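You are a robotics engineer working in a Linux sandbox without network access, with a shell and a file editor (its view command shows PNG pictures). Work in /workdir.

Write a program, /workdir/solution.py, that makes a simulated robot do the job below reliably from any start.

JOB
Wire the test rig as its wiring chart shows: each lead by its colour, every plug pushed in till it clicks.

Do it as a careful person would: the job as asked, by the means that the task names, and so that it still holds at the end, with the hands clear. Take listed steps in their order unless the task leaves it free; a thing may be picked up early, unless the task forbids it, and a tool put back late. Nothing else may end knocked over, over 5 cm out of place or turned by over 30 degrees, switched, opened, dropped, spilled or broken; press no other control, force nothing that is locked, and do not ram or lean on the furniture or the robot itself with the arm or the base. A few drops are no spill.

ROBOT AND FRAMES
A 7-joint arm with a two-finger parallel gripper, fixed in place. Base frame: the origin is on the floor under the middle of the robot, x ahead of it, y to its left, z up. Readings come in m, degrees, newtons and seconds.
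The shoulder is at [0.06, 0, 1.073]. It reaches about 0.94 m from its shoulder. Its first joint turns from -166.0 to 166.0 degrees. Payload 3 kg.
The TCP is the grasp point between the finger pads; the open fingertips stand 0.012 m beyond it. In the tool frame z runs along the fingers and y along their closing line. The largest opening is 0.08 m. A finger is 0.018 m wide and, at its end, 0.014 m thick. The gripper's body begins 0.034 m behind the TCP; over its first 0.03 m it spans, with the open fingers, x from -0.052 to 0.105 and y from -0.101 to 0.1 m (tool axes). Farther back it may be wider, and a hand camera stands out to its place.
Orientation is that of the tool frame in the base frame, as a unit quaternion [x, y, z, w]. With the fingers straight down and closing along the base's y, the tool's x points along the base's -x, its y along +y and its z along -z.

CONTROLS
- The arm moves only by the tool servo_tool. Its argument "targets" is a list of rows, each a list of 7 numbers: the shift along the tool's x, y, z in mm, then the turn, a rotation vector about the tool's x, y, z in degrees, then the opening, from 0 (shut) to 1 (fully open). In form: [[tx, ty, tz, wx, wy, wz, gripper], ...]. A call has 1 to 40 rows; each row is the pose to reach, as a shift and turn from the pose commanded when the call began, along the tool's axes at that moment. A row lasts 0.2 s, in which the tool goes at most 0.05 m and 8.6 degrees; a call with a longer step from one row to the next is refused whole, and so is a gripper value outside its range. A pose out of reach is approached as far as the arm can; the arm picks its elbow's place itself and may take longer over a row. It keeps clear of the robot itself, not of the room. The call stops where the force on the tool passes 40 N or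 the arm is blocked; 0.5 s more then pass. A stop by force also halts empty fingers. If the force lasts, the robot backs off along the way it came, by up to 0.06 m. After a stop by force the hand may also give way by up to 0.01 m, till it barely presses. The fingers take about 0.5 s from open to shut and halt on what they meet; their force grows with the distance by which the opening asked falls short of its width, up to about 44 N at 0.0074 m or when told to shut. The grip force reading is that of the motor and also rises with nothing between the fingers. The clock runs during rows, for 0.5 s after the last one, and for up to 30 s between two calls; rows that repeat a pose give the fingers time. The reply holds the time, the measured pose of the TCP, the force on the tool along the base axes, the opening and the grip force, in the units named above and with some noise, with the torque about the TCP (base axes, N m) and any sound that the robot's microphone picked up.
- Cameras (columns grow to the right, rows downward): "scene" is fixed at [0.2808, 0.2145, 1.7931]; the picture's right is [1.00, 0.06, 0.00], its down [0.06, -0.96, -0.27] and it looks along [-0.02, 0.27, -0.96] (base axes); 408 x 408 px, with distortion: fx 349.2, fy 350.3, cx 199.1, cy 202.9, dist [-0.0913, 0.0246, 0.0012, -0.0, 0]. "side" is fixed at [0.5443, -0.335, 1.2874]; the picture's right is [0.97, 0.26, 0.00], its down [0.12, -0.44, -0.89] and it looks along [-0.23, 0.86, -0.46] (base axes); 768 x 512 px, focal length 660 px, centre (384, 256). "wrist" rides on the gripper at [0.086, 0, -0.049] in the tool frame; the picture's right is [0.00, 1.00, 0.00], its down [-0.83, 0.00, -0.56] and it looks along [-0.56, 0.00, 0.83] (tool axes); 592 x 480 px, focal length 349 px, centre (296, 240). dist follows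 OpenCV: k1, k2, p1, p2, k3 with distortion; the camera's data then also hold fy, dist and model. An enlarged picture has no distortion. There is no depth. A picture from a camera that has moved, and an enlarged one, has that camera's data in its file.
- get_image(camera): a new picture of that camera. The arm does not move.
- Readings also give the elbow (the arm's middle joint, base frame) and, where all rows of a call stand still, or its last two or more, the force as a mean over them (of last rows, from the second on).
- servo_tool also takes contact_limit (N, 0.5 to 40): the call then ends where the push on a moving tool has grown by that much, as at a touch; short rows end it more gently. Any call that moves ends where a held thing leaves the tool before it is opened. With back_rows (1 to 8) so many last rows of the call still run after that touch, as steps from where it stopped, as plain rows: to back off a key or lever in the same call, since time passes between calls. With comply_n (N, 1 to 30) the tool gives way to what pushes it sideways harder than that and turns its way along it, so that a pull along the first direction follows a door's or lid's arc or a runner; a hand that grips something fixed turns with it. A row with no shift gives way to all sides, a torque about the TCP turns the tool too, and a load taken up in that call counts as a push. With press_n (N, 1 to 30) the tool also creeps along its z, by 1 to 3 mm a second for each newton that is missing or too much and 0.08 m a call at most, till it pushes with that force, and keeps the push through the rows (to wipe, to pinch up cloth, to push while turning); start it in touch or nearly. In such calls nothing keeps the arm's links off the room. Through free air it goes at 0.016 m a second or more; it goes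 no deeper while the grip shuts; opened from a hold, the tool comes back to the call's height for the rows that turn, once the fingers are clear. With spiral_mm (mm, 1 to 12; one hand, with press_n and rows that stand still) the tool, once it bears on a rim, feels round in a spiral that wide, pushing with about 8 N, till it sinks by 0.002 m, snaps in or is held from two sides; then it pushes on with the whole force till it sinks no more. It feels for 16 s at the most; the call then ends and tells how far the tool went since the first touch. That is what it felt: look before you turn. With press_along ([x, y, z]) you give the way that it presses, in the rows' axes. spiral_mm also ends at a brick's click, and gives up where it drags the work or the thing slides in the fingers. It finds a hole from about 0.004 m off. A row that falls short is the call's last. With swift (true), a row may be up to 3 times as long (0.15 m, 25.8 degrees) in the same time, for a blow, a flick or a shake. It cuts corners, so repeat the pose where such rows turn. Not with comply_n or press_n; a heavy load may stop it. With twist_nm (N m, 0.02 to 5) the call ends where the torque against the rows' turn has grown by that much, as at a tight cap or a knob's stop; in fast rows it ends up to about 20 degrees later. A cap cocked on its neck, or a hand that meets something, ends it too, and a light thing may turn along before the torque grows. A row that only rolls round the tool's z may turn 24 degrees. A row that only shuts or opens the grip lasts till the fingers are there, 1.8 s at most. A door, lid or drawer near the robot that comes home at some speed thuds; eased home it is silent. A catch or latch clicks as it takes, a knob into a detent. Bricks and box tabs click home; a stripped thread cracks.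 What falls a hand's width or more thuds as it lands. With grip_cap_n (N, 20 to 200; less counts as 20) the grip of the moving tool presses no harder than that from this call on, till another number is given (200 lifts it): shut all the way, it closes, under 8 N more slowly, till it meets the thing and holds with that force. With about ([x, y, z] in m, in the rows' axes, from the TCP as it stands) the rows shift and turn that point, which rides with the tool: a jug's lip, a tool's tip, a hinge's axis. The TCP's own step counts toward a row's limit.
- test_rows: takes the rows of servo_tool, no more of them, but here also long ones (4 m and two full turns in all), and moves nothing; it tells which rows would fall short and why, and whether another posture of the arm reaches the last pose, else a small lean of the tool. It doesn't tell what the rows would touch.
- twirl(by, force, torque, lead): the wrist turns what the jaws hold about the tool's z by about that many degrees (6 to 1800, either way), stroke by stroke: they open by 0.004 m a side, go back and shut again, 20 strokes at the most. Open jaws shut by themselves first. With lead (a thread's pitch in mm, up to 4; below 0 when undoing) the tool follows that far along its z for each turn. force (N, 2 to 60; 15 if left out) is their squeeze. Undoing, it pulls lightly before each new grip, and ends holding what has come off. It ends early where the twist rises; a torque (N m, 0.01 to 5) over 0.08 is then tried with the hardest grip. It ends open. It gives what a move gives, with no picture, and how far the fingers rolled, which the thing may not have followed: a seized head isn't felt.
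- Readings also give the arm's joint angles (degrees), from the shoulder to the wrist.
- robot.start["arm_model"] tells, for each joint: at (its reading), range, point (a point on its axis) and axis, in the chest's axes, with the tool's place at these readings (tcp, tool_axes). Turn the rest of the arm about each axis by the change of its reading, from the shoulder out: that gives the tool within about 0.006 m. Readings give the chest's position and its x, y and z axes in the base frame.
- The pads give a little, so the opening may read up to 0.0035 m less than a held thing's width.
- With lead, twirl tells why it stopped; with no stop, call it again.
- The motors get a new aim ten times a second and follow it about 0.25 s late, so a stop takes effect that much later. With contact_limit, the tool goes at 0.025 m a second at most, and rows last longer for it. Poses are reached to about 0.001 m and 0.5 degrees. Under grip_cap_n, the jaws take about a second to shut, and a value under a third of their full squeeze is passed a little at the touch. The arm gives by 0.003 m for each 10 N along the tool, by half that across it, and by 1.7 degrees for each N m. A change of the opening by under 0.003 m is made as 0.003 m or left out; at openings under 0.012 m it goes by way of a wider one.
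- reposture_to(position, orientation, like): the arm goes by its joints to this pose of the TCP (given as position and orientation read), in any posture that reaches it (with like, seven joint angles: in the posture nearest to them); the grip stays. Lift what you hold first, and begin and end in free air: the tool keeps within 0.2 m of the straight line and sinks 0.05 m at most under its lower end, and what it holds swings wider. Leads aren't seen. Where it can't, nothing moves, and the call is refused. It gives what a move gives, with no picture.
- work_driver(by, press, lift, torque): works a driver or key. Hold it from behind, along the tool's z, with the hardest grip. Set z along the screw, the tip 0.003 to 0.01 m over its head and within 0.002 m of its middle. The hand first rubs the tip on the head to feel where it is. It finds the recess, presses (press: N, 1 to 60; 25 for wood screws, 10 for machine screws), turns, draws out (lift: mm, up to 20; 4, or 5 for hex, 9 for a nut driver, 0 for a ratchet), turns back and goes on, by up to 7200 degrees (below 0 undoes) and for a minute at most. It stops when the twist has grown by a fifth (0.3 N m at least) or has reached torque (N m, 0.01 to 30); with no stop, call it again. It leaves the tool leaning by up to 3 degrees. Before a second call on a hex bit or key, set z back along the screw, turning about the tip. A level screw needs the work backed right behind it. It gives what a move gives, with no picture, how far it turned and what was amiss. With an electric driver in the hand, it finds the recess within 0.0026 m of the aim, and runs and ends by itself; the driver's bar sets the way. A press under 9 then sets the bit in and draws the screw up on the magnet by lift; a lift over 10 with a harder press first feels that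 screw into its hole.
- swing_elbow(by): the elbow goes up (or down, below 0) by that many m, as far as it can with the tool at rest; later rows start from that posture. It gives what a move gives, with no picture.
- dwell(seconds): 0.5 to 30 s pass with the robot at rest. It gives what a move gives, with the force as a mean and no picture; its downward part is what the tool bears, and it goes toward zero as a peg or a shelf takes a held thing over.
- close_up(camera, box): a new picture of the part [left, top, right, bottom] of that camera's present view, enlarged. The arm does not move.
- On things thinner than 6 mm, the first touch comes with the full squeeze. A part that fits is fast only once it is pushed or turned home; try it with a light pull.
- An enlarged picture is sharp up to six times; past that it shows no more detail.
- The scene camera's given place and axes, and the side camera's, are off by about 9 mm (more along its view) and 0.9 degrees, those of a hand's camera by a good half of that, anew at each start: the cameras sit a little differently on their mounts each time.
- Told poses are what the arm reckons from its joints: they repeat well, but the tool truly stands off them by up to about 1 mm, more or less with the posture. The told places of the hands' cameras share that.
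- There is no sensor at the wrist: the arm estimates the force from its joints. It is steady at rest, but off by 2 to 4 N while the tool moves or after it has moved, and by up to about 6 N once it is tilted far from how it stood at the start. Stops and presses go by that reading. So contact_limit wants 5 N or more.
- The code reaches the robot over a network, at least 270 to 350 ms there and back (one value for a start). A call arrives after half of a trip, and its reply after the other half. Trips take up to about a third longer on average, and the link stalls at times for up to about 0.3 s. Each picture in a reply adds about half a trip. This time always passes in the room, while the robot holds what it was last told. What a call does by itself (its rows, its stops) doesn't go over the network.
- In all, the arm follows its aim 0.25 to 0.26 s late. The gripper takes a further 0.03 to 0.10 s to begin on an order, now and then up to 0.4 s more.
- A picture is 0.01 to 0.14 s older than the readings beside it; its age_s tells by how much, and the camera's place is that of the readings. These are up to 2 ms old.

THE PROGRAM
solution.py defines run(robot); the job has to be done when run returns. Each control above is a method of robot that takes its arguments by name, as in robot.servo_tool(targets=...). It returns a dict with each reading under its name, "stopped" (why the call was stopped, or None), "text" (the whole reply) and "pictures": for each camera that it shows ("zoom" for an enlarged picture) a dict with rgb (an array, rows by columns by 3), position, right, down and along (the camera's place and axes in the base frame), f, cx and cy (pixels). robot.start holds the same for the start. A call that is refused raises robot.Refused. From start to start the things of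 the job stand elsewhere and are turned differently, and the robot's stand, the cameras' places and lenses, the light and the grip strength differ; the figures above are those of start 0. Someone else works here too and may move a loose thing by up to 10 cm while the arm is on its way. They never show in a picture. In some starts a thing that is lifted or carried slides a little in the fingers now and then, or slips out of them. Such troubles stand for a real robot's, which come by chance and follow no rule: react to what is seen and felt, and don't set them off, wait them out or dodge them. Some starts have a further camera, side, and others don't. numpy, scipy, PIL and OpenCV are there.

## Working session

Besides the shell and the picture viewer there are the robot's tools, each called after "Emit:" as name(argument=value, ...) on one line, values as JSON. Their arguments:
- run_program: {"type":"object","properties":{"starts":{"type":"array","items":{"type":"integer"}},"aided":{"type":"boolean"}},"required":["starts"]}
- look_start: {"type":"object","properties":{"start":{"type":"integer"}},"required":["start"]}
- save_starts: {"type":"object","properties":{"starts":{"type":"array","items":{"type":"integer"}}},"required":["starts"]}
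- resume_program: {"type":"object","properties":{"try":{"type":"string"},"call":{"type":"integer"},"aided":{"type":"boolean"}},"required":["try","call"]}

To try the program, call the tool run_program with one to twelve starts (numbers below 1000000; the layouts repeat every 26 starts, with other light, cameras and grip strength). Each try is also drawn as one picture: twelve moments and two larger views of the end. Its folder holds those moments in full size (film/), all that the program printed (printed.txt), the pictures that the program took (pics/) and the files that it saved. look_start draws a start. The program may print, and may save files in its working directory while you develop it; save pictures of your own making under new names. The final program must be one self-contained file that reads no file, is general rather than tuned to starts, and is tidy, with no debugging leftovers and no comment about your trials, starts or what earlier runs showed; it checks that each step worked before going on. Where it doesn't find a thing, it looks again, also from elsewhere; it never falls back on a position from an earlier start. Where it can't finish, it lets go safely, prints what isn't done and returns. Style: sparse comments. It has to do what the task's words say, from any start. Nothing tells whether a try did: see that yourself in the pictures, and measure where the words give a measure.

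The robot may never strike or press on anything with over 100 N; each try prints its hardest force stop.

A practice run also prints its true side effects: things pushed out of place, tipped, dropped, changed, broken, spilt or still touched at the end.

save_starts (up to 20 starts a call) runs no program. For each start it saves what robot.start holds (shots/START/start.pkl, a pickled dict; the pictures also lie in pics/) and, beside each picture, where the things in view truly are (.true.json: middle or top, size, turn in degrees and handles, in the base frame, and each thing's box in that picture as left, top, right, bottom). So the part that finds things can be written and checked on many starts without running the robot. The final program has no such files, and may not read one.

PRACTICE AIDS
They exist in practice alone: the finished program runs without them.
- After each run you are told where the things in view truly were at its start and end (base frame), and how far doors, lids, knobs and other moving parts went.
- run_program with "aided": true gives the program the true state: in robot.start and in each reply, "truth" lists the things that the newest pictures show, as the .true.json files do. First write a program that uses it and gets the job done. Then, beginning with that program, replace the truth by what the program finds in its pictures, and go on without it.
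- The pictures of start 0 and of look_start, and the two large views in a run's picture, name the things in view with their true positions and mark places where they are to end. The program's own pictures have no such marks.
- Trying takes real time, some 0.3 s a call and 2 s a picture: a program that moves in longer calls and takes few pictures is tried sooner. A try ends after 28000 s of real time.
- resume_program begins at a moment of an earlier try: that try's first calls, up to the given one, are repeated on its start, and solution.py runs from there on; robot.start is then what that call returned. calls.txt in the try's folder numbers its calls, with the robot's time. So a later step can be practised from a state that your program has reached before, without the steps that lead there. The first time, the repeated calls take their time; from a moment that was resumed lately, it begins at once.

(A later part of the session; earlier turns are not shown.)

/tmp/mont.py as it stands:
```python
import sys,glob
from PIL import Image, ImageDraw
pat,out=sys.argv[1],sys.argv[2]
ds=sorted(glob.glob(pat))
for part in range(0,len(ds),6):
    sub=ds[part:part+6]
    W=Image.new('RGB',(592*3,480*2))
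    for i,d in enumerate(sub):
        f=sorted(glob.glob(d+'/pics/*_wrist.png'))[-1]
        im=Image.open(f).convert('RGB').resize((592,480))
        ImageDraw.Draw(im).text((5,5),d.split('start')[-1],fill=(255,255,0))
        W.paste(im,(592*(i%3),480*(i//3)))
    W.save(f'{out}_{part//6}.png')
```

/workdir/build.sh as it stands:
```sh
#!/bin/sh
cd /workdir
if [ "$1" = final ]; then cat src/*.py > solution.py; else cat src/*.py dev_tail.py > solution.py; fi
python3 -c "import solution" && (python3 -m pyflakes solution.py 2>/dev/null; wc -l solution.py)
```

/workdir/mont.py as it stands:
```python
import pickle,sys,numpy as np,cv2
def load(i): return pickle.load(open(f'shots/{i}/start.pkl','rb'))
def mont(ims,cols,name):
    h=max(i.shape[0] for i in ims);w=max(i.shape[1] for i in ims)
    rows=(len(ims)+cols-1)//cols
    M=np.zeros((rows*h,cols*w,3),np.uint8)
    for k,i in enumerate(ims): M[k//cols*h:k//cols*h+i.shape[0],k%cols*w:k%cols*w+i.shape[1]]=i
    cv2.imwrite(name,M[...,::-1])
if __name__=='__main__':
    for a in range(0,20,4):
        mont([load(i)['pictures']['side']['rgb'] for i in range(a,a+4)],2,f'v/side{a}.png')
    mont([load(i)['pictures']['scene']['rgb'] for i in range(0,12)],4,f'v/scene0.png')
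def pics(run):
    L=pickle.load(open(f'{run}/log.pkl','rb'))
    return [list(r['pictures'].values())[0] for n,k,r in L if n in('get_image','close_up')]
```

```bash
cd /workdir && md5sum solution.py solution_final_keep.txt && ls -d runs/03[7-9]* | tail -3 && cat dev_tail.py | head -90 && cat tr.sh
```

```text
308fa919ce50789e4704b85794fc887d  solution.py
2fe9f362c13ad067f87cc3a66fadc167  solution_final_keep.txt
runs/037_start1022
runs/037_start1023
runs/037_start1024


import pickle as _pk, sys as _sys, time as _time, traceback as _tb
_run = run
_ev = []
_txt = open('trace.txt', 'w')
def _p(*a):
    print(*a, file=_txt, flush=True)
class _Rec:
    def __init__(s, robot):
        s.r = robot; s.start = robot.start; s.Refused = robot.Refused; s.n = 0
    def __getattr__(s, name):
        def call(**kw):
            s.n += 1
            try:
                s.last = getattr(s.r, name)(**kw); return s.last
            except s.Refused as e:
                _p('REFUSED', name, e); raise
        return call
def _short(x):
    if isinstance(x, Plug): return f'<{x.colour} {(x.place*1000).round(1).tolist()} yaw {x.yaw:.1f} pitch {x.pitch:.1f} s {x.score:.2f}>'
    if isinstance(x, Grasp): return f'<G {(x.place*1000).round(1).tolist()} yaw {x.yaw:.0f} tilt {x.tilt} open {x.opening*1000:.0f} {"TOW "+_short(x.tow_to) if x.tow_to else ""} cost {x.cost:.2f}>'
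    if isinstance(x, (tuple, list)): return '(' + ', '.join(_short(i) for i in x) + ')'
    if isinstance(x, dict): return '{}'
    if isinstance(x, np.ndarray): return str((x*1000).round(1).tolist()) if x.size < 7 else f'arr{x.shape}'
    if isinstance(x, Sight): return f'v{x.view._id}'
    if isinstance(x, View): return f'v{getattr(x,"_id",None)}'
    if isinstance(x, float): return f'{x:.4g}'
    if isinstance(x, (Job, Arm)) or callable(x): return ''
    return str(x)
def _plain(x):
    if isinstance(x, (Plug, Grasp)): return (type(x).__name__, dict(vars(x)))
    if isinstance(x, Sight): return ('view', x.view._id)
    if isinstance(x, View): return ('view', getattr(x, '_id', None))
    if isinstance(x, (tuple, list, set)): return [_plain(i) for i in x]
    if isinstance(x, (Job, Arm, dict)) or callable(x): return None
    return x
_views = []
_fails = []
def _wrap(owner, name):
    f = owner[name] if isinstance(owner, dict) else getattr(owner, name)
    def g(*a, **k):
        n = _rec.n
        r = f(*a, **k)
        if name == 'ring_shift' and len(a) > 2: return r
        _p(f'[{n}-{_rec.n}] {name}', _short(a), '->', _short(r)); _ev.append((name, n, _plain(a), _plain(r)))
        if name == 'connect' and not r: _fails.append(f'{a[1].colour[0]}{a[2]}@{n}')
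        return r
    if isinstance(owner, dict): owner[name] = g
    else: setattr(owner, name, g)
for _n in ('place_plug', 'plan_grasp', 'lies_still', 'fit_held', 'ring_shift', 'seat_of', 'plan_pull'):
    if _n in globals(): _wrap(globals(), _n)
for _n in list(vars(Job)):
    if _n[0] != '_' and _n not in ('open_sockets', 'filled_sockets', 'size_up', 'let_go', 'spot_rig', 'obstacles', 'holds_plug', 'holds_anything', 'hover', 'undone', 'held_plug'): _wrap(Job, _n)
_look = Arm.look
def _look2(self, camera='wrist', box=None):
    v = _look(self, camera, box); v._id = len(_views)
    pic = dict(v.picture); pic['rgb'] = cv2.imencode('.png', v.rgb)[1]
    _views.append(dict(picture=pic, origin=self.frame.origin, yaw=self.frame.yaw, mount=self.mount * (camera == 'wrist'), fingers=v.fingers,
                       place=self.place, axes=self.axes, width=self.width, call=_rec.n, box=box, seated=set(_job.seated), truth=_rec.last.get('truth')))
    return v
Arm.look = _look2
_note = Arm.note
def _note2(self, reply, *a, **k):
    _note(self, reply, *a, **k)
    f = _sys._getframe(1)
    while f.f_code.co_name in ('move', 'travel', 'grip', 'hover'): f = f.f_back
    if f.f_code.co_name != 'look_at' or reply['stopped'] or reply.get('heard'):
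        extra = [l for l in reply['text'].split('\n') if l.split(':')[0] not in reply and not l.startswith('truth')]
        _p(f'   {_rec.n} t{reply["time"]:.0f} {f.f_code.co_name}', (self.place*1000).round(1).tolist(), 'F', (np.array(reply.get('mean force', reply['ft_force'])) @ self.frame.axes).round(1).tolist(), 'w', round(self.width*1000, 1), reply.get('heard') or '', (reply['stopped'] or '')[:50], *[e[:300] for e in extra])
Arm.note = _note2
_init = Job.__init__
def _init2(self, robot):
    global _job
    _job = self; _init(self, robot)
Job.__init__ = _init2
def run(robot):
    global _rec
    _rec = _Rec(robot); t = _time.time()
    try:
        _run(_rec)
    except Exception:
        print(_tb.format_exc()[-700:])
    finally:
        print('seated', len(_job.seated), 'tows', dict(+_job.tows), 'fails', *_fails, 'cpu', round(_time.process_time()), 'real', round(_time.time() - t))
        _pk.dump(dict(views=_views, ev=_ev), open('log.pkl', 'wb'))
#!/bin/sh
# tr.sh run from to
python3 - "$@" <<'PY'
import sys,re
run,a,b=sys.argv[1],int(sys.argv[2]),int(sys.argv[3])
for l in open(f'/workdir/runs/{run}/trace.txt'):
    m=re.match(r'\s*\[?(\d+)(?:-(\d+))?',l)
    if not m: print(l[:200].rstrip());continue
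    n=int(m[2] or m[1])
    if a<=n<=b and not re.search(r'\] (survey|approach|lies_still.*True)',l):
        if '->' in l:
            h,t=l.split('->',1);l=h.split('(')[0]+' '.join(re.findall(r'v\d+',h))+' ->'+t
        print(l.replace(', ',' ')[:250].rstrip())
PY
```

Emit:
run_program(starts=[1018], aided=true)

```text
start 1018: the program ran to its end; ended at 1157 s after 493 calls; force stops 0; side effects: none; picture: runs/038_start1018/film.png
truly, at the start (base frame, m): blue lead middle [0.634, 0.139, 0.737]; blue plug middle [0.702, 0.065, 0.747], turned -152.0 degrees; blue plug middle [0.657, 0.041, 0.747], turned -152.0 degrees; yellow lead middle [0.681, -0.013, 0.743]; yellow plug middle [0.77, -0.074, 0.746], turned -162.0 degrees; yellow plug middle [0.72, -0.089, 0.746], turned -162.0 degrees; white lead middle [0.501, -0.178, 0.745]; white plug middle [0.603, -0.178, 0.747], turned -102.0 degrees; white plug middle [0.591, -0.231, 0.747], turned -105.0 degrees; green lead middle [0.507, -0.184, 0.744]; green plug middle [0.543, -0.285, 0.746], turned -174.0 degrees; green plug middle [0.481, -0.278, 0.747], turned -178.0 degrees; orange lead middle [0.387, -0.297, 0.743]; orange plug middle [0.455, -0.372, 0.746], turned -153.0 degrees; orange plug middle [0.408, -0.396, 0.746], turned -153.0 degrees; red lead middle [0.221, -0.365, 0.743]
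truly, at the end (base frame, m): blue lead middle [0.726, -0.034, 0.764]; blue plug middle [0.838, -0.054, 0.782], turned -135.0 degrees; blue plug middle [0.747, -0.145, 0.782], turned -135.0 degrees; yellow lead middle [0.671, -0.098, 0.762]; yellow plug middle [0.794, -0.101, 0.782], turned -135.0 degrees; yellow plug middle [0.712, -0.183, 0.782], turned -135.0 degrees; white lead middle [0.548, -0.219, 0.76]; white plug middle [0.675, -0.22, 0.782], turned -135.0 degrees; white plug middle [0.557, -0.339, 0.782], turned -135.0 degrees; green lead middle [0.51, -0.258, 0.761]; green plug middle [0.637, -0.255, 0.782], turned -135.0 degrees; green plug middle [0.51, -0.382, 0.782], turned -135.0 degrees; orange lead middle [0.473, -0.299, 0.762]; orange plug middle [0.6, -0.292, 0.782], turned -135.0 degrees; orange plug middle [0.464, -0.428, 0.782], turned -135.0 degrees; red lead middle [0.339, -0.42, 0.762]
seated 12 tows {} fails cpu 93 real 1149
```

```bash
cd /workdir && ./build.sh final && md5sum solution.py solution_final_keep.txt && python3 - <<'E'
import re
def load(p):
    L=[l.split() for l in open(p)]
    t=[float(l[1]) for l in L]
    return [b-a for a,b in zip([0]+t,t)],[l[3] for l in L]
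a,na=load('runs/037_start1018/calls.txt'); b,nb=load('runs/038_start1018/calls.txt')
print('same kinds',na==nb)
tr={}
for l in open('runs/038_start1018/trace.txt'):
    m=re.match(r'\s+(\d+) t',l)
    if m: tr[int(m[1])]=l.strip()
for i,(x,y) in enumerate(zip(a,b)):
    if abs(x-y)>0.65: print(i+1,na[i],round(x,1),round(y,1),tr.get(i+1,'')[:170])
print('--- largest forces in the repeat')
import ast,numpy as np
F=[]
for n,l in tr.items():
    m=re.search(r'F (\[.*?\])',l); F.append((np.linalg.norm(ast.literal_eval(m[1])),n))
for f,n in sorted(F)[::-1][:12]: print(round(f,1),round(a[n-1],1),round(b[n-1],1),tr[n][:170])
E
```

```text
1489 solution.py
2fe9f362c13ad067f87cc3a66fadc167  solution.py
2fe9f362c13ad067f87cc3a66fadc167  solution_final_keep.txt
same kinds False
21 servo_tool 5.6 6.3 21 t36 feel_table [487.1, -172.7, 13.0] F [-0.9, -0.8, 2.4] w 1.8  stopped in row 27: the force on the tool changed b
31 servo_tool 5.5 6.3 
80 servo_tool 5.0 5.8 
82 servo_tool 5.0 5.8 
84 servo_tool 2.0 2.7 
122 servo_tool 1.5 2.3 
128 servo_tool 4.2 5.1 128 t305 approach [458.6, -156.8, 110.0] F [-0.3, -0.3, 0.7] w 79.9
144 servo_tool 2.3 6.8 144 t350 let_go [335.2, -43.4, 195.9] F [-0.5, 0.4, -0.2] w 22.3
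145 servo_tool 6.8 2.3 
146 servo_tool 2.4 0.4 
147 get_image 0.3 5.2 
148 servo_tool 4.4 0.3 
149 get_image 0.3 6.3 
150 servo_tool 5.8 0.4 
151 get_image 0.3 2.0 
152 servo_tool 2.0 0.3 
153 get_image 0.3 3.5 153 t371 approach [617.4, -141.1, 109.8] F [-0.8, 0.0, -0.3] w 79.9
154 servo_tool 3.4 0.4 
155 get_image 0.3 2.3 155 t374 take [619.9, -153.4, 73.1] F [-1.2, 0.0, 1.6] w 25.9
156 servo_tool 2.4 1.6 156 t375 take [618.9, -147.1, 43.4] F [-1.0, -2.1, 1.6] w 25.9
158 servo_tool 1.5 2.2 158 t379 take [618.3, -140.9, 17.3] F [-0.9, -0.8, 1.9] w 25.9
160 servo_tool 2.3 1.4 160 t383 take [618.0, -140.7, 14.6] F [-1.2, -1.2, 2.6] w 12.2
162 servo_tool 2.0 8.0 162 t392 carry [580.5, -64.5, 47.6] F [-1.9, -1.6, 1.2] w 12.2
163 servo_tool 8.0 0.4 
164 close_up 0.3 5.0 164 t398 insert [579.6, -32.0, 50.1] F [-0.6, -2.9, -0.2] w 12.2
165 servo_tool 4.7 2.9 165 t401 insert [579.8, -24.0, 49.5] F [-2.3, -7.8, -0.7] w 12.2
166 servo_tool 2.9 2.0 166 t403 press [579.8, -22.5, 49.7] F [-2.4, -12.0, -0.0] w 12.2
170 servo_tool 1.9 6.9 170 t416 let_go [579.8, -42.1, 197.2] F [-0.6, -1.0, -0.1] w 22.3
171 servo_tool 6.8 1.6 
172 servo_tool 1.7 0.4 
173 get_image 0.3 2.5 
174 servo_tool 2.4 0.4 
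175 get_image 0.4 2.0 
176 servo_tool 1.9 0.3 
177 get_image 0.4 3.5 177 t426 approach [665.9, -115.8, 110.2] F [0.2, -0.6, 1.1] w 79.9
178 servo_tool 3.4 0.4 
179 get_image 0.4 2.4 179 t429 take [657.3, -124.5, 72.7] F [-0.7, 0.3, 0.9] w 25.9
180 servo_tool 2.3 1.4 180 t431 take [661.3, -119.5, 43.9] F [-0.7, -1.0, 1.1] w 25.9
182 servo_tool 1.4 2.2 182 t434 take [665.7, -115.5, 17.5] F [-0.4, -0.6, 0.8] w 25.9
186 servo_tool 1.9 6.4 186 t446 carry [644.2, -64.4, 47.4] F [-0.4, 0.4, 0.3] w 12.2
187 servo_tool 6.6 0.3 
188 close_up 0.3 5.0 188 t452 insert [643.8, -31.3, 50.1] F [-1.3, -1.1, -0.6] w 12.2
189 servo_tool 5.0 2.7 189 t454 insert [643.9, -24.6, 49.5] F [-1.2, -8.0, 1.9] w 12.2
190 servo_tool 2.8 2.0 190 t456 press [643.8, -23.2, 49.5] F [-2.1, -12.1, 2.5] w 12.2
195 servo_tool 1.9 6.9 195 t471 let_go [644.0, -42.6, 196.1] F [-1.6, -0.9, -0.6] w 22.3
196 servo_tool 6.9 3.0 
197 servo_tool 3.1 0.4 
198 get_image 0.3 4.2 
199 servo_tool 3.7 0.3 
200 get_image 0.3 4.3 
201 servo_tool 3.5 0.4 
202 get_image 0.3 2.0 
203 servo_tool 2.0 0.3 
204 get_image 0.3 4.3 204 t490 approach [229.2, -67.3, 110.2] F [0.0, 0.3, 0.1] w 79.9
205 servo_tool 4.2 0.3 
206 get_image 0.3 3.4 206 t494 take [230.9, -72.5, 75.6] F [-2.0, -0.9, 0.4] w 28.4
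207 servo_tool 3.2 1.4 207 t496 take [229.9, -69.1, 46.0] F [-0.6, -1.1, 0.5] w 28.4
209 servo_tool 1.4 2.2 209 t499 take [229.0, -66.5, 18.9] F [-0.6, -0.5, 1.8] w 28.4
211 servo_tool 2.2 1.4 211 t503 take [229.1, -66.6, 15.7] F [-1.0, -0.3, 1.2] w 13.0
213 servo_tool 1.9 10.5 213 t515 carry [400.2, -64.8, 46.3] F [-1.5, -0.4, 1.3] w 13.0
214 servo_tool 10.7 0.4 
215 close_up 0.3 5.1 215 t521 insert [399.9, -31.7, 48.9] F [-1.3, -1.4, 0.1] w 13.0
216 servo_tool 4.9 2.9 216 t524 insert [399.7, -22.8, 48.3] F [-1.2, -4.2, 0.6] w 13.0
217 servo_tool 2.8 2.0 217 t526 press [399.6, -17.4, 48.2] F [-0.5, -8.6, 1.0] w 13.0
227 servo_tool 2.0 2.7 
229 servo_tool 3.4 4.2 229 t554 approach [209.2, -138.6, 109.2] F [-0.8, -0.1, -0.2] w 79.9
238 servo_tool 6.0 7.0 238 t575 carry [231.8, -63.9, 47.8] F [-1.0, -0.4, -0.3] w 12.2
247 servo_tool 2.1 2.8 
249 servo_tool 3.4 4.1 
260 servo_tool 1.5 2.2 260 t624 take [108.5, -78.3, 14.7] F [-0.8, 0.1, 1.9] w 12.2
450 servo_tool 2.1 3.1 450 t1062 reseat [528.7, -18.3, 110.9] F [-1.0, -0.4, -0.5] w 79.6
451 servo_tool 1.5 2.2 451 t1064 take [528.3, -37.4, 105.0] F [-2.0, -0.1, -0.8] w 32.0
--- largest forces in the repeat
25.7 2.1 2.0 193 t462 press [643.7, -17.5, 49.4] F [-3.2, -24.5, 6.9] w 12.2
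25.4 2.1 2.0 292 t700 press [63.2, -17.6, 50.1] F [7.0, -23.9, 5.1] w 12.2
25.3 2.0 2.1 353 t843 press [-0.5, -18.2, 48.1] F [8.5, -23.2, 5.3] w 12.2
25.2 2.1 2.0 220 t532 press [399.7, -11.9, 47.3] F [0.6, -24.9, 4.1] w 12.2
24.9 2.1 2.1 244 t589 press [231.4, -18.0, 49.7] F [5.8, -23.6, 5.5] w 12.2
24.9 2.1 2.1 316 t758 press [-0.8, -18.0, 50.2] F [6.5, -23.5, 4.8] w 12.2
24.7 2.0 2.0 340 t816 press [127.4, -18.5, 49.9] F [5.6, -23.2, 6.3] w 12.2
24.7 2.0 2.1 364 t868 press [63.4, -18.6, 48.6] F [7.6, -22.9, 5.1] w 12.2
24.5 2.1 2.1 268 t648 press [179.5, -17.1, 50.4] F [4.1, -23.6, 5.0] w 12.2
24.3 2.2 2.1 375 t893 press [127.6, -18.8, 48.2] F [3.9, -23.1, 6.4] w 12.2
24.2 2.1 2.1 102 t243 press [527.6, -17.8, 50.5] F [-1.5, -24.0, 2.8] w 12.2
23.8 2.1 2.0 423 t998 press [335.6, -18.3, 48.5] F [2.2, -22.0, 8.8] w 12.2
```

```bash
cd /workdir && ./tr.sh 038_start1018 135 145; sed -n 135,147p runs/037_start1018/calls.txt; echo; ./tr.sh 038_start1018 188 196;  sed -n 188,197p runs/037_start1018/calls.txt; echo; ./tr.sh 038_start1018 213 224;  sed -n 213,226p runs/037_start1018/calls.txt; grep -n "def press" -A48 solution.py
```

```text
   135 t316 take [459.1 -156.1 15.1] F [-0.7 -1.4 1.9] w 12.2
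[129-135] take  -> True
   136 t318 carry [478.5 -167.1 18.9] F [-2.7 -0.3 -0.4] w 12.2
   137 t329 carry [336.5 -64.3 47.4] F [-1.1 -1.4 0.4] w 12.2
[135-137] carry  -> True
[138-138] fit_held v35 -> <orange [336.7 -61.0 39.3] yaw 0.3 pitch 0.3 s 0.64>
[138-138] ring_shift v35 -> ([0.3 0.0 -0.1] 0.69738287)
   139 t335 insert [336.5 -30.8 50.1] F [-1.5 -0.6 1.0] w 12.2
   140 t338 insert [335.7 -23.3 50.2] F [0.3 -5.4 2.1] w 12.2
   141 t340 press [335.9 -18.5 50.2] F [0.2 -9.9 2.8] w 12.2 snap
   142 t342 press [335.7 -17.3 50.4] F [0.4 -21.2 6.5] w 12.2
[140-142] push_home  -> True
[137-142] insert  -> True
[123-142] connect  -> True
   143 t344 let_go [335.6 -17.4 50.4] F [-1.1 -1.2 1.2] w 22.3
   144 t350 let_go [335.2 -43.4 195.9] F [-0.5 0.4 -0.2] w 22.3
135 309.6 s servo_tool
136 311.5 s servo_tool
137 322.4 s servo_tool
138 322.8 s close_up
139 327.7 s servo_tool
140 330.6 s servo_tool
141 332.6 s servo_tool
142 334.7 s servo_tool
143 336.8 s servo_tool
144 339.1 s servo_tool
145 345.9 s servo_tool
146 348.3 s servo_tool
147 348.6 s get_image

   188 t452 insert [643.8 -31.3 50.1] F [-1.3 -1.1 -0.6] w 12.2
   189 t454 insert [643.9 -24.6 49.5] F [-1.2 -8.0 1.9] w 12.2
   190 t456 press [643.8 -23.2 49.5] F [-2.1 -12.1 2.5] w 12.2
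   191 t458 press [643.8 -21.9 49.3] F [-1.9 -18.5 3.1] w 12.2
   192 t460 press [643.7 -17.5 49.4] F [-2.4 -21.8 5.5] w 12.2 snap
   193 t462 press [643.7 -17.5 49.4] F [-3.2 -24.5 6.9] w 12.2
[189-193] push_home  -> True
[186-193] insert  -> True
[172-193] connect  -> True
   194 t464 let_go [643.6 -17.5 49.5] F [-0.6 -1.2 0.5] w 22.3
   195 t471 let_go [644.0 -42.6 196.1] F [-1.6 -0.9 -0.6] w 22.3
188 440.1 s close_up
189 445.1 s servo_tool
190 447.9 s servo_tool
191 450.0 s servo_tool
192 452.0 s servo_tool
193 454.1 s servo_tool
194 456.1 s servo_tool
195 458.0 s servo_tool
196 464.9 s servo_tool
197 468.0 s servo_tool

   213 t515 carry [400.2 -64.8 46.3] F [-1.5 -0.4 1.3] w 13.0
[211-213] carry  -> True
[214-214] fit_held v52 -> <white [400.9 -66.4 40.4] yaw -0.8 pitch -1.9 s 0.58>
[214-214] ring_shift v52 -> ([0.3 0.0 0.3] 0.6156652)
   215 t521 insert [399.9 -31.7 48.9] F [-1.3 -1.4 0.1] w 13.0
   216 t524 insert [399.7 -22.8 48.3] F [-1.2 -4.2 0.6] w 13.0
   217 t526 press [399.6 -17.4 48.2] F [-0.5 -8.6 1.0] w 13.0
   218 t528 press [399.7 -15.5 47.5] F [-0.3 -17.5 1.9] w 12.6
   219 t530 press [399.7 -11.9 47.3] F [0.5 -22.5 2.5] w 12.2 snap
   220 t532 press [399.7 -11.9 47.3] F [0.6 -24.9 4.1] w 12.2
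[216-220] push_home  -> True
[213-220] insert  -> True
[199-220] connect  -> True
   221 t534 let_go [399.7 -11.9 47.4] F [0.1 -2.5 0.4] w 22.3
   222 t541 let_go [399.4 -50.7 194.5] F [-0.6 0.0 -0.4] w 22.3
[222-224] next_plug  -> (<white [205.5 -136.8 6.5] yaw 72.0 pitch 0.0 s 1.00> 4)
213 496.9 s servo_tool
214 507.6 s servo_tool
215 507.9 s close_up
216 512.8 s servo_tool
217 515.6 s servo_tool
218 517.7 s servo_tool
219 519.7 s servo_tool
220 521.8 s servo_tool
221 523.6 s servo_tool
222 530.6 s servo_tool
223 532.7 s servo_tool
224 533.0 s get_image
225 535.7 s servo_tool
226 536.0 s get_image
1024:    def press(self, direction, force, **options):
1025-        self.move(hold=6, press_n=force, press_along=(direction @ self.axes).tolist(), **options)
1026-        self.aim = self.measured()
1027-
1028-    def spare_reach(self, place, axes):
1029-        """How far the arm is from its full stretch at this pose."""
1030-        along = self.frame.axes @ axes[:, 2]
1031-        wrist = self.frame.outward(place) - WRIST_BACK * along - self.shoulder
1032-        aside = np.linalg.norm(np.cross(wrist, along)) - WRIST_ASIDE
1033-        return FULL_STRETCH - np.hypot(wrist @ along, aside)
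1034-
1035-    def look(self, camera="wrist", box=None):
1036-        reply = self.robot.get_image(camera=camera) if box is None else self.robot.close_up(camera=camera, box=box)
1037-        self.listen(reply)
1038-        picture = reply["pictures"][camera if box is None else "zoom"]
1039-        if camera != "wrist":
1040-            return View(picture, self.frame)
1041-        fingers = [self.place + ((FINGER + self.width / 2 * EY) * [1, side, 1]) @ self.axes.T for side in (-1, 1)]
1042-        return View(picture, self.frame, self.mount, fingers)
1043-
1044-    def box_round(self, place, width):
1045-        """The part of the hand camera's picture round a place."""
1046-        start = self.robot.start
1047-        offset = Rotation.from_quat(start["orientation"]).apply((place - self.place) @ self.axes)
1048-        view = View(start["pictures"]["wrist"], Frame(np.array(start["position"]), 0.0), self.mount)
1049-        size = np.array(view.rgb.shape[1::-1])
1050-        half = size * width / size[0] / 2
1051-        middle = np.clip(view.project(offset), half, size - half)
1052-        return np.r_[middle - half, middle + half].round().astype(int).tolist()
1053-
1054-    def look_at(self, target, distance, yaw=0.0, tilt=0.0, zoom=None):
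1055-        """A picture centred on the target; the hand leans back further where the arm wouldn't reach."""
1056-        for lean in np.arange(tilt, 50, 3):
1057-            axes = hand(yaw, lean)
1058-            place = np.asarray(target) - axes @ (CAMERA_ALONG * distance + CAMERA_AT)
1059-            if self.spare_reach(place, axes) > 0.015:
1060-                break
1061-        self.travel(place, axes, opening=WIDE)
1062-        return self.look(box=zoom and self.box_round(target, zoom))
1063-
1064-
1065-# ---------------------------------------------------------------- the job
1066-
1067-RING_VIEWS = ((0.09, 0.22, 35, 15), (0.13, 0.2, -15, 18), (0.30, 0.2, 0, -10),  # x, distance, yaw, tilt
1068-              (0.36, 0.22, 35, 15), (0.52, 0.22, -35, 15), (0.58, 0.2, 15, 18))
1069-ALL_SOCKETS = range(len(SOCKETS))
1070-NO_POINTS = np.zeros((0, 3))
1071-CARRY_HEIGHT, CLEAR_HEIGHT = 0.072, 0.11
1072-FREE_HEIGHT = 0.2  # no lead that hangs between two sockets reaches so high
```

```bash
cd /workdir && python3 - <<'E'
import re
def load(p):
    L=[l.split() for l in open(p)]
    t=[float(l[1]) for l in L]
    return [b-a for a,b in zip([0]+t,t)],[l[3] for l in L]
a,na=load('runs/037_start1018/calls.txt'); b,nb=load('runs/038_start1018/calls.txt')
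tr={}
for l in open('runs/038_start1018/trace.txt'):
    m=re.match(r'\s+(\d+) t',l)
    if m: tr[int(m[1])]=l.strip()
for n in range(1,494):
    m=n-1 if 143<=n<=220 else n
    if na[n-1]!=nb[m-1]: print('kind',n,m)
    d=a[n-1]-b[m-1]
    if abs(d)>0.35 and nb[m-2]=='servo_tool': print(n,m,round(a[n-1],1),round(b[m-1],1),tr.get(m,'')[:140])
E
grep -n "def push_home" -A32 solution.py; grep -n "def reseat" -A36 solution.py
```

```text
21 21 5.6 6.3 21 t36 feel_table [487.1, -172.7, 13.0] F [-0.9, -0.8, 2.4] w 1.8  stopped in row 27: the force on the tool changed b
27 27 6.4 6.0 27 t58 feel_table [198.6, -159.2, 13.0] F [-0.6, -1.4, 1.5] w 2.2  stopped in row 26: the force on the tool changed b
76 76 1.9 2.3 76 t179 let_go [283.6, -16.8, 48.6] F [-1.7, -0.5, -0.3] w 22.3
103 103 2.3 1.9 103 t245 let_go [527.8, -17.2, 49.8] F [-1.2, -2.0, -0.4] w 22.0
122 122 1.5 2.3 
144 143 2.3 1.9 143 t344 let_go [335.6, -17.4, 50.4] F [-1.1, -1.2, 1.2] w 22.3
223 223 2.1 2.7 
238 238 6.0 7.0 238 t575 carry [231.8, -63.9, 47.8] F [-1.0, -0.4, -0.3] w 12.2
247 247 2.1 2.8 
260 260 1.5 2.2 260 t624 take [108.5, -78.3, 14.7] F [-0.8, 0.1, 1.9] w 12.2
269 269 1.9 2.3 269 t650 let_go [179.6, -17.1, 50.4] F [0.5, -1.0, -0.2] w 22.3
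293 293 2.3 1.9 293 t702 let_go [63.1, -17.3, 49.7] F [-0.2, -0.6, 0.2] w 22.0
334 334 10.2 9.6 334 t801 carry [128.3, -64.1, 47.8] F [0.4, -1.1, 0.1] w 12.2
354 354 1.7 2.3 354 t845 let_go [-0.4, -18.1, 48.1] F [-0.3, 0.0, 0.3] w 22.3
365 365 1.9 2.3 365 t870 let_go [63.2, -18.8, 48.5] F [0.2, 0.6, -0.5] w 22.0
376 376 1.9 2.3 376 t896 let_go [127.7, -18.9, 48.1] F [-1.3, -0.8, 0.2] w 22.0
424 424 2.3 1.9 424 t1000 let_go [335.8, -18.5, 47.5] F [-0.1, 0.4, 0.9] w 22.3
451 451 1.5 2.2 451 t1064 take [528.3, -37.4, 105.0] F [-2.0, -0.1, -0.8] w 32.0
470 470 1.9 2.3 470 t1104 let_go [579.5, -19.0, 48.2] F [-0.5, -0.4, 0.5] w 22.3
1333:    def push_home(self, home, pin):
1334-        """Pushes ever harder till the plug clicks, then on to its stop. A pin on the rim first feels for its hole."""
1335-        arm = self.arm
1336-
1337-        def entered():
1338-            return arm.place[1] > home[1] - pin + 0.0018
1339-
1340-        def wants_more():
1341-            return "snap" not in arm.sounds and self.holds_plug()
1342-
1343-        if wants_more() and not entered():
1344-            arm.press(EY, 12, spiral_mm=4)
1345-        if wants_more():
1346-            arm.press(EY, 14)
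1347-        for force in (20, 26, 30):
1348-            if wants_more() and entered():
1349-                arm.press(EY, force)
1350-        if wants_more() and entered():
1351-            arm.nudge(0.001 * EY, step=0.0003, hold=3)
1352-        clicked = arm.has_heard("snap")
1353-        if clicked and self.holds_plug():
1354-            arm.press(EY, 24)
1355-        return clicked
1356-
1357-    def draw_out(self, socket):
1358-        arm = self.arm
1359-        arm.nudge(-0.026 * EY, step=0.002)
1360-        return arm.move(stand_off(socket, tilt_of(arm.axes)), step=0.01) and self.holds_plug()
1361-
1362-    def insert(self, socket, offset, slant):
1363-        """Sights the held plug against its socket and pushes it in."""
1364-        arm, colour = self.arm, self.chart[socket]
1365-        pin = PIN[colour]
1409:    def reseat(self, socket, plug):
1410-        """Takes a plug that stands in its socket and pushes it to its stop; a loose one is set in anew."""
1411-        arm, axes = self.arm, hand(0, 18)
1412-        grasp = Grasp(plug.outward(-0.003 * EY) - 0.006 * axes[:, 2], 0, 18, 0.032, 0)
1413-        if self.hover(grasp) and self.take(grasp):
1414-            offset = (plug.place - arm.place) @ axes * [1, 0, 1]
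1415-            if socket in self.seated:
1416-                for force in (12, 24):
1417-                    if self.holds_plug():
1418-                        arm.press(EY, force)
1419-            elif self.draw_out(socket) and self.insert(socket, offset, grasp.tilt - plug.pitch):
1420-                self.seated.add(socket)
1421-            else:
1422-                self.lay_down(plug.colour)
1423-        elif arm.opening == 0:
1424-            self.seated.discard(socket)
1425-        self.let_go()
1426-
1427-    def inspect(self, sockets, press_all=False):
1428-        """Looks at the sockets, counts as seated only what still is, and pushes home what stands loose."""
1429-        for group in np.array_split(sockets, (len(sockets) + 2) // 3):
1430-            middle, seen = SOCKETS[group].mean(0) - 0.02 * EY, {}
1431-            expected = self.seated.intersection(group.tolist())
1432-            for yaw, tilt in ((0, 14), (18, 6), (-18, 20)):
1433-                view = self.arm.look_at(middle, 0.22, yaw, tilt, zoom=290)
1434-                for k in group.tolist():
1435-                    plug = seat_of(k, view)
1436-                    least = FAINTLY_SEEN if plug.colour == self.chart[k] else CLEARLY_SEEN
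1437-                    if plug.score > max(least, seen[k].score if k in seen else 0):
1438-                        seen[k] = plug
1439-                gone = {k for k in expected if k not in seen or not is_home(seen[k])}
1440-                if not gone and all(seen[k].score > CLEARLY_SEEN for k in expected):
1441-                    break
1442-            self.seated -= gone
1443-            self.failures.update(self.chart[k] for k in gone)
1444-            for k, plug in seen.items():
1445-                if press_all or k not in self.seated:
```

```bash
cd /workdir && md5sum solution.py && cmp solution.py solution_final_keep.txt && echo identical
```

```text
2fe9f362c13ad067f87cc3a66fadc167  solution.py
identical
```

Emit:
run_program(starts=[1025,1026])

```text
start 1025: the program ran to its end; ended at 1283 s after 578 calls; force stops 0; side effects: none; picture: runs/039_start1025/film.png
truly, at the start (base frame, m): blue lead middle [0.73, 0.066, 0.743]; blue plug middle [0.82, 0.022, 0.746], turned -131.0 degrees; blue plug middle [0.786, -0.018, 0.746], turned -131.0 degrees; yellow lead middle [0.599, -0.021, 0.743]; yellow plug middle [0.688, -0.073, 0.746], turned -135.0 degrees; yellow plug middle [0.652, -0.11, 0.746], turned -135.0 degrees; white lead middle [0.509, -0.143, 0.743]; white plug middle [0.6, -0.191, 0.746], turned -133.0 degrees; white plug middle [0.565, -0.229, 0.746], turned -133.0 degrees; green lead middle [0.449, -0.228, 0.743]; green plug middle [0.536, -0.278, 0.746], turned -135.0 degrees; green plug middle [0.499, -0.315, 0.746], turned -134.0 degrees; orange lead middle [0.379, -0.241, 0.744]; orange plug middle [0.437, -0.324, 0.747], turned -156.0 degrees; orange plug middle [0.392, -0.34, 0.746], turned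 -159.0 degrees; red lead middle [0.273, -0.379, 0.743]
truly, at the end (base frame, m): blue lead middle [0.727, -0.032, 0.763]; blue plug middle [0.838, -0.054, 0.782], turned -136.0 degrees; blue plug middle [0.747, -0.144, 0.782], turned -136.0 degrees; yellow lead middle [0.685, -0.074, 0.761]; yellow plug middle [0.794, -0.101, 0.782], turned -135.0 degrees; yellow plug middle [0.712, -0.183, 0.782], turned -135.0 degrees; white lead middle [0.552, -0.214, 0.76]; white plug middle [0.675, -0.22, 0.782], turned -135.0 degrees; white plug middle [0.557, -0.339, 0.782], turned -136.0 degrees; green lead middle [0.522, -0.251, 0.766]; green plug middle [0.637, -0.255, 0.782], turned -135.0 degrees; green plug middle [0.51, -0.382, 0.782], turned -136.0 degrees; orange lead middle [0.47, -0.298, 0.766]; orange plug middle [0.6, -0.292, 0.782], turned -135.0 degrees; orange plug middle [0.464, -0.428, 0.782], turned -135.0 degrees; red lead middle [0.338, -0.42, 0.762]

start 1026: the program ran to its end; ended at 1151 s after 516 calls; force stops 0; side effects: none; picture: runs/039_start1026/film.png
truly, at the start (base frame, m): blue lead middle [0.455, 0.585, 0.743]; blue plug middle [0.556, 0.588, 0.746], turned -103.0 degrees; blue plug middle [0.544, 0.538, 0.746], turned -103.0 degrees; yellow lead middle [0.489, 0.401, 0.743]; yellow plug middle [0.58, 0.45, 0.746], turned -76.0 degrees; yellow plug middle [0.592, 0.399, 0.746], turned -76.0 degrees; white lead middle [0.459, 0.349, 0.745]; white plug middle [0.56, 0.314, 0.747], turned -118.0 degrees; white plug middle [0.528, 0.281, 0.746], turned -119.0 degrees; green lead middle [0.492, 0.219, 0.743]; green plug middle [0.591, 0.199, 0.746], turned -116.0 degrees; green plug middle [0.568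, 0.153, 0.746], turned -116.0 degrees; orange lead middle [0.495, 0.021, 0.743]; orange plug middle [0.595, 0.036, 0.746], turned -97.0 degrees; orange plug middle [0.589, -0.016, 0.746], turned -97.0 degrees; red lead middle [0.496, -0.133, 0.743]
truly, at the end (base frame, m): blue lead middle [0.537, 0.491, 0.763]; blue plug middle [0.631, 0.554, 0.782], turned -91.0 degrees; blue plug middle [0.631, 0.426, 0.782], turned -90.0 degrees; yellow lead middle [0.537, 0.432, 0.762]; yellow plug middle [0.633, 0.49, 0.782], turned -90.0 degrees; yellow plug middle [0.633, 0.374, 0.782], turned -90.0 degrees; white lead middle [0.541, 0.242, 0.764]; white plug middle [0.633, 0.322, 0.782], turned -90.0 degrees; white plug middle [0.633, 0.154, 0.782], turned -90.0 degrees; green lead middle [0.544, 0.18, 0.76]; green plug middle [0.631, 0.27, 0.782], turned -90.0 degrees; green plug middle [0.631, 0.09, 0.782], turned -90.0 degrees; orange lead middle [0.545, 0.122, 0.763]; orange plug middle [0.631, 0.218, 0.782], turned -90.0 degrees; orange plug middle [0.631, 0.026, 0.782], turned -90.0 degrees; red lead middle [0.536, -0.058, 0.762]
```

```bash
cd /workdir && python3 /tmp/mont.py 'runs/039_start*' /tmp/end39 && python3 -c "
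from PIL import Image
Image.open('/tmp/end39_0.png').crop((0,0,1184,480)).save('/tmp/end39_c.png')" && wc -c runs/039_start*/printed.txt && cmp solution.py runs/039_start1025/solution.py && cmp solution.py runs/036_start1001/solution.py && echo same file; grep -n -E "open\(|pickle|truth|import " solution.py; grep -n "def run" -B2 -A28 solution.py; grep -n -i "chart" solution.py | head -30
```

```text
0 runs/039_start1025/printed.txt
0 runs/039_start1026/printed.txt
0 total
same file
6:import itertools
7:from collections import Counter
8:from dataclasses import dataclass, replace
10:import cv2
11:import numpy as np
12:from scipy import ndimage
13:from scipy.optimize import least_squares, minimize
14:from scipy.spatial.transform import Rotation
1478-
1479-
1480:def run(robot):
1481-    job = Job(robot)
1482-    if not job.spot_rig():
1483-        print("Not done: the rig wasn't found;", job.undone())
1484-        return
1485-    try:
1486-        job.wire()
1487-    except (Unfinished, robot.Refused) as reason:
1488-        print(f"Not done: {reason};", job.undone())
1489-    job.withdraw()
1:"""Wires the test rig as its chart shows.
136:# ---------------------------------------------------------------- rig and chart
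254:def chart_corners(view):
283:def read_chart(view):
284:    """The colour that the chart gives to each socket; None if it can't be read."""
285:    corners = chart_corners(view)
745:def first_lead(plugs, lying, chart):
750:        cost[first, later] = 0.01 * (chart.index(first) < chart.index(later))
755:                cost[first, later] += hindrance(plug, [k for k, c in enumerate(chart) if c == first])
1084:        self.chart = None
1149:    def study_chart(self):
1152:            chart = read_chart(self.arm.look())
1153:            if chart:
1154:                return chart
1155:        raise Unfinished("the chart can't be read")
1158:        return [k for k, c in enumerate(self.chart) if k not in self.seated and colour in (c, None)]
1161:        return [k for k in self.seated if self.chart[k] == colour]
1166:        row = SOCKETS[[c in colours for c in self.chart], 0]
1186:        left = Counter(self.chart[k] for k in self.open_sockets())
1195:        colour = first_lead(plugs, self.lying, self.chart)
1213:        for other in set(self.chart):
1364:        arm, colour = self.arm, self.chart[socket]
1436:                    least = FAINTLY_SEEN if plug.colour == self.chart[k] else CLEARLY_SEEN
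1443:            self.failures.update(self.chart[k] for k in gone)
1462:        self.chart = self.study_chart()
1475:        if not self.chart:
1477:        return "open sockets, from the left: " + ", ".join(f"{k + 1} ({self.chart[k]})" for k in self.open_sockets())
```

View /tmp/end39_c.png

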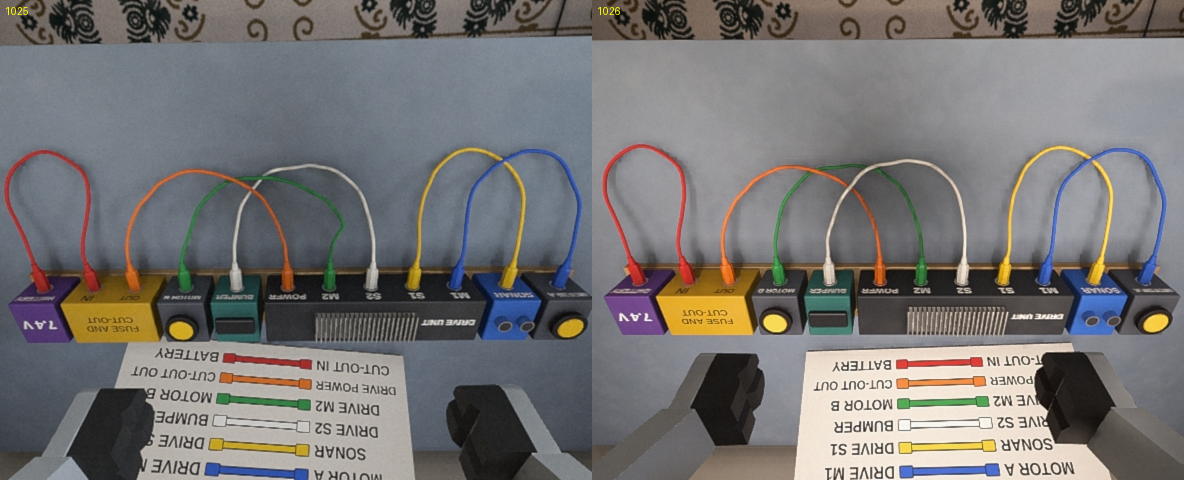

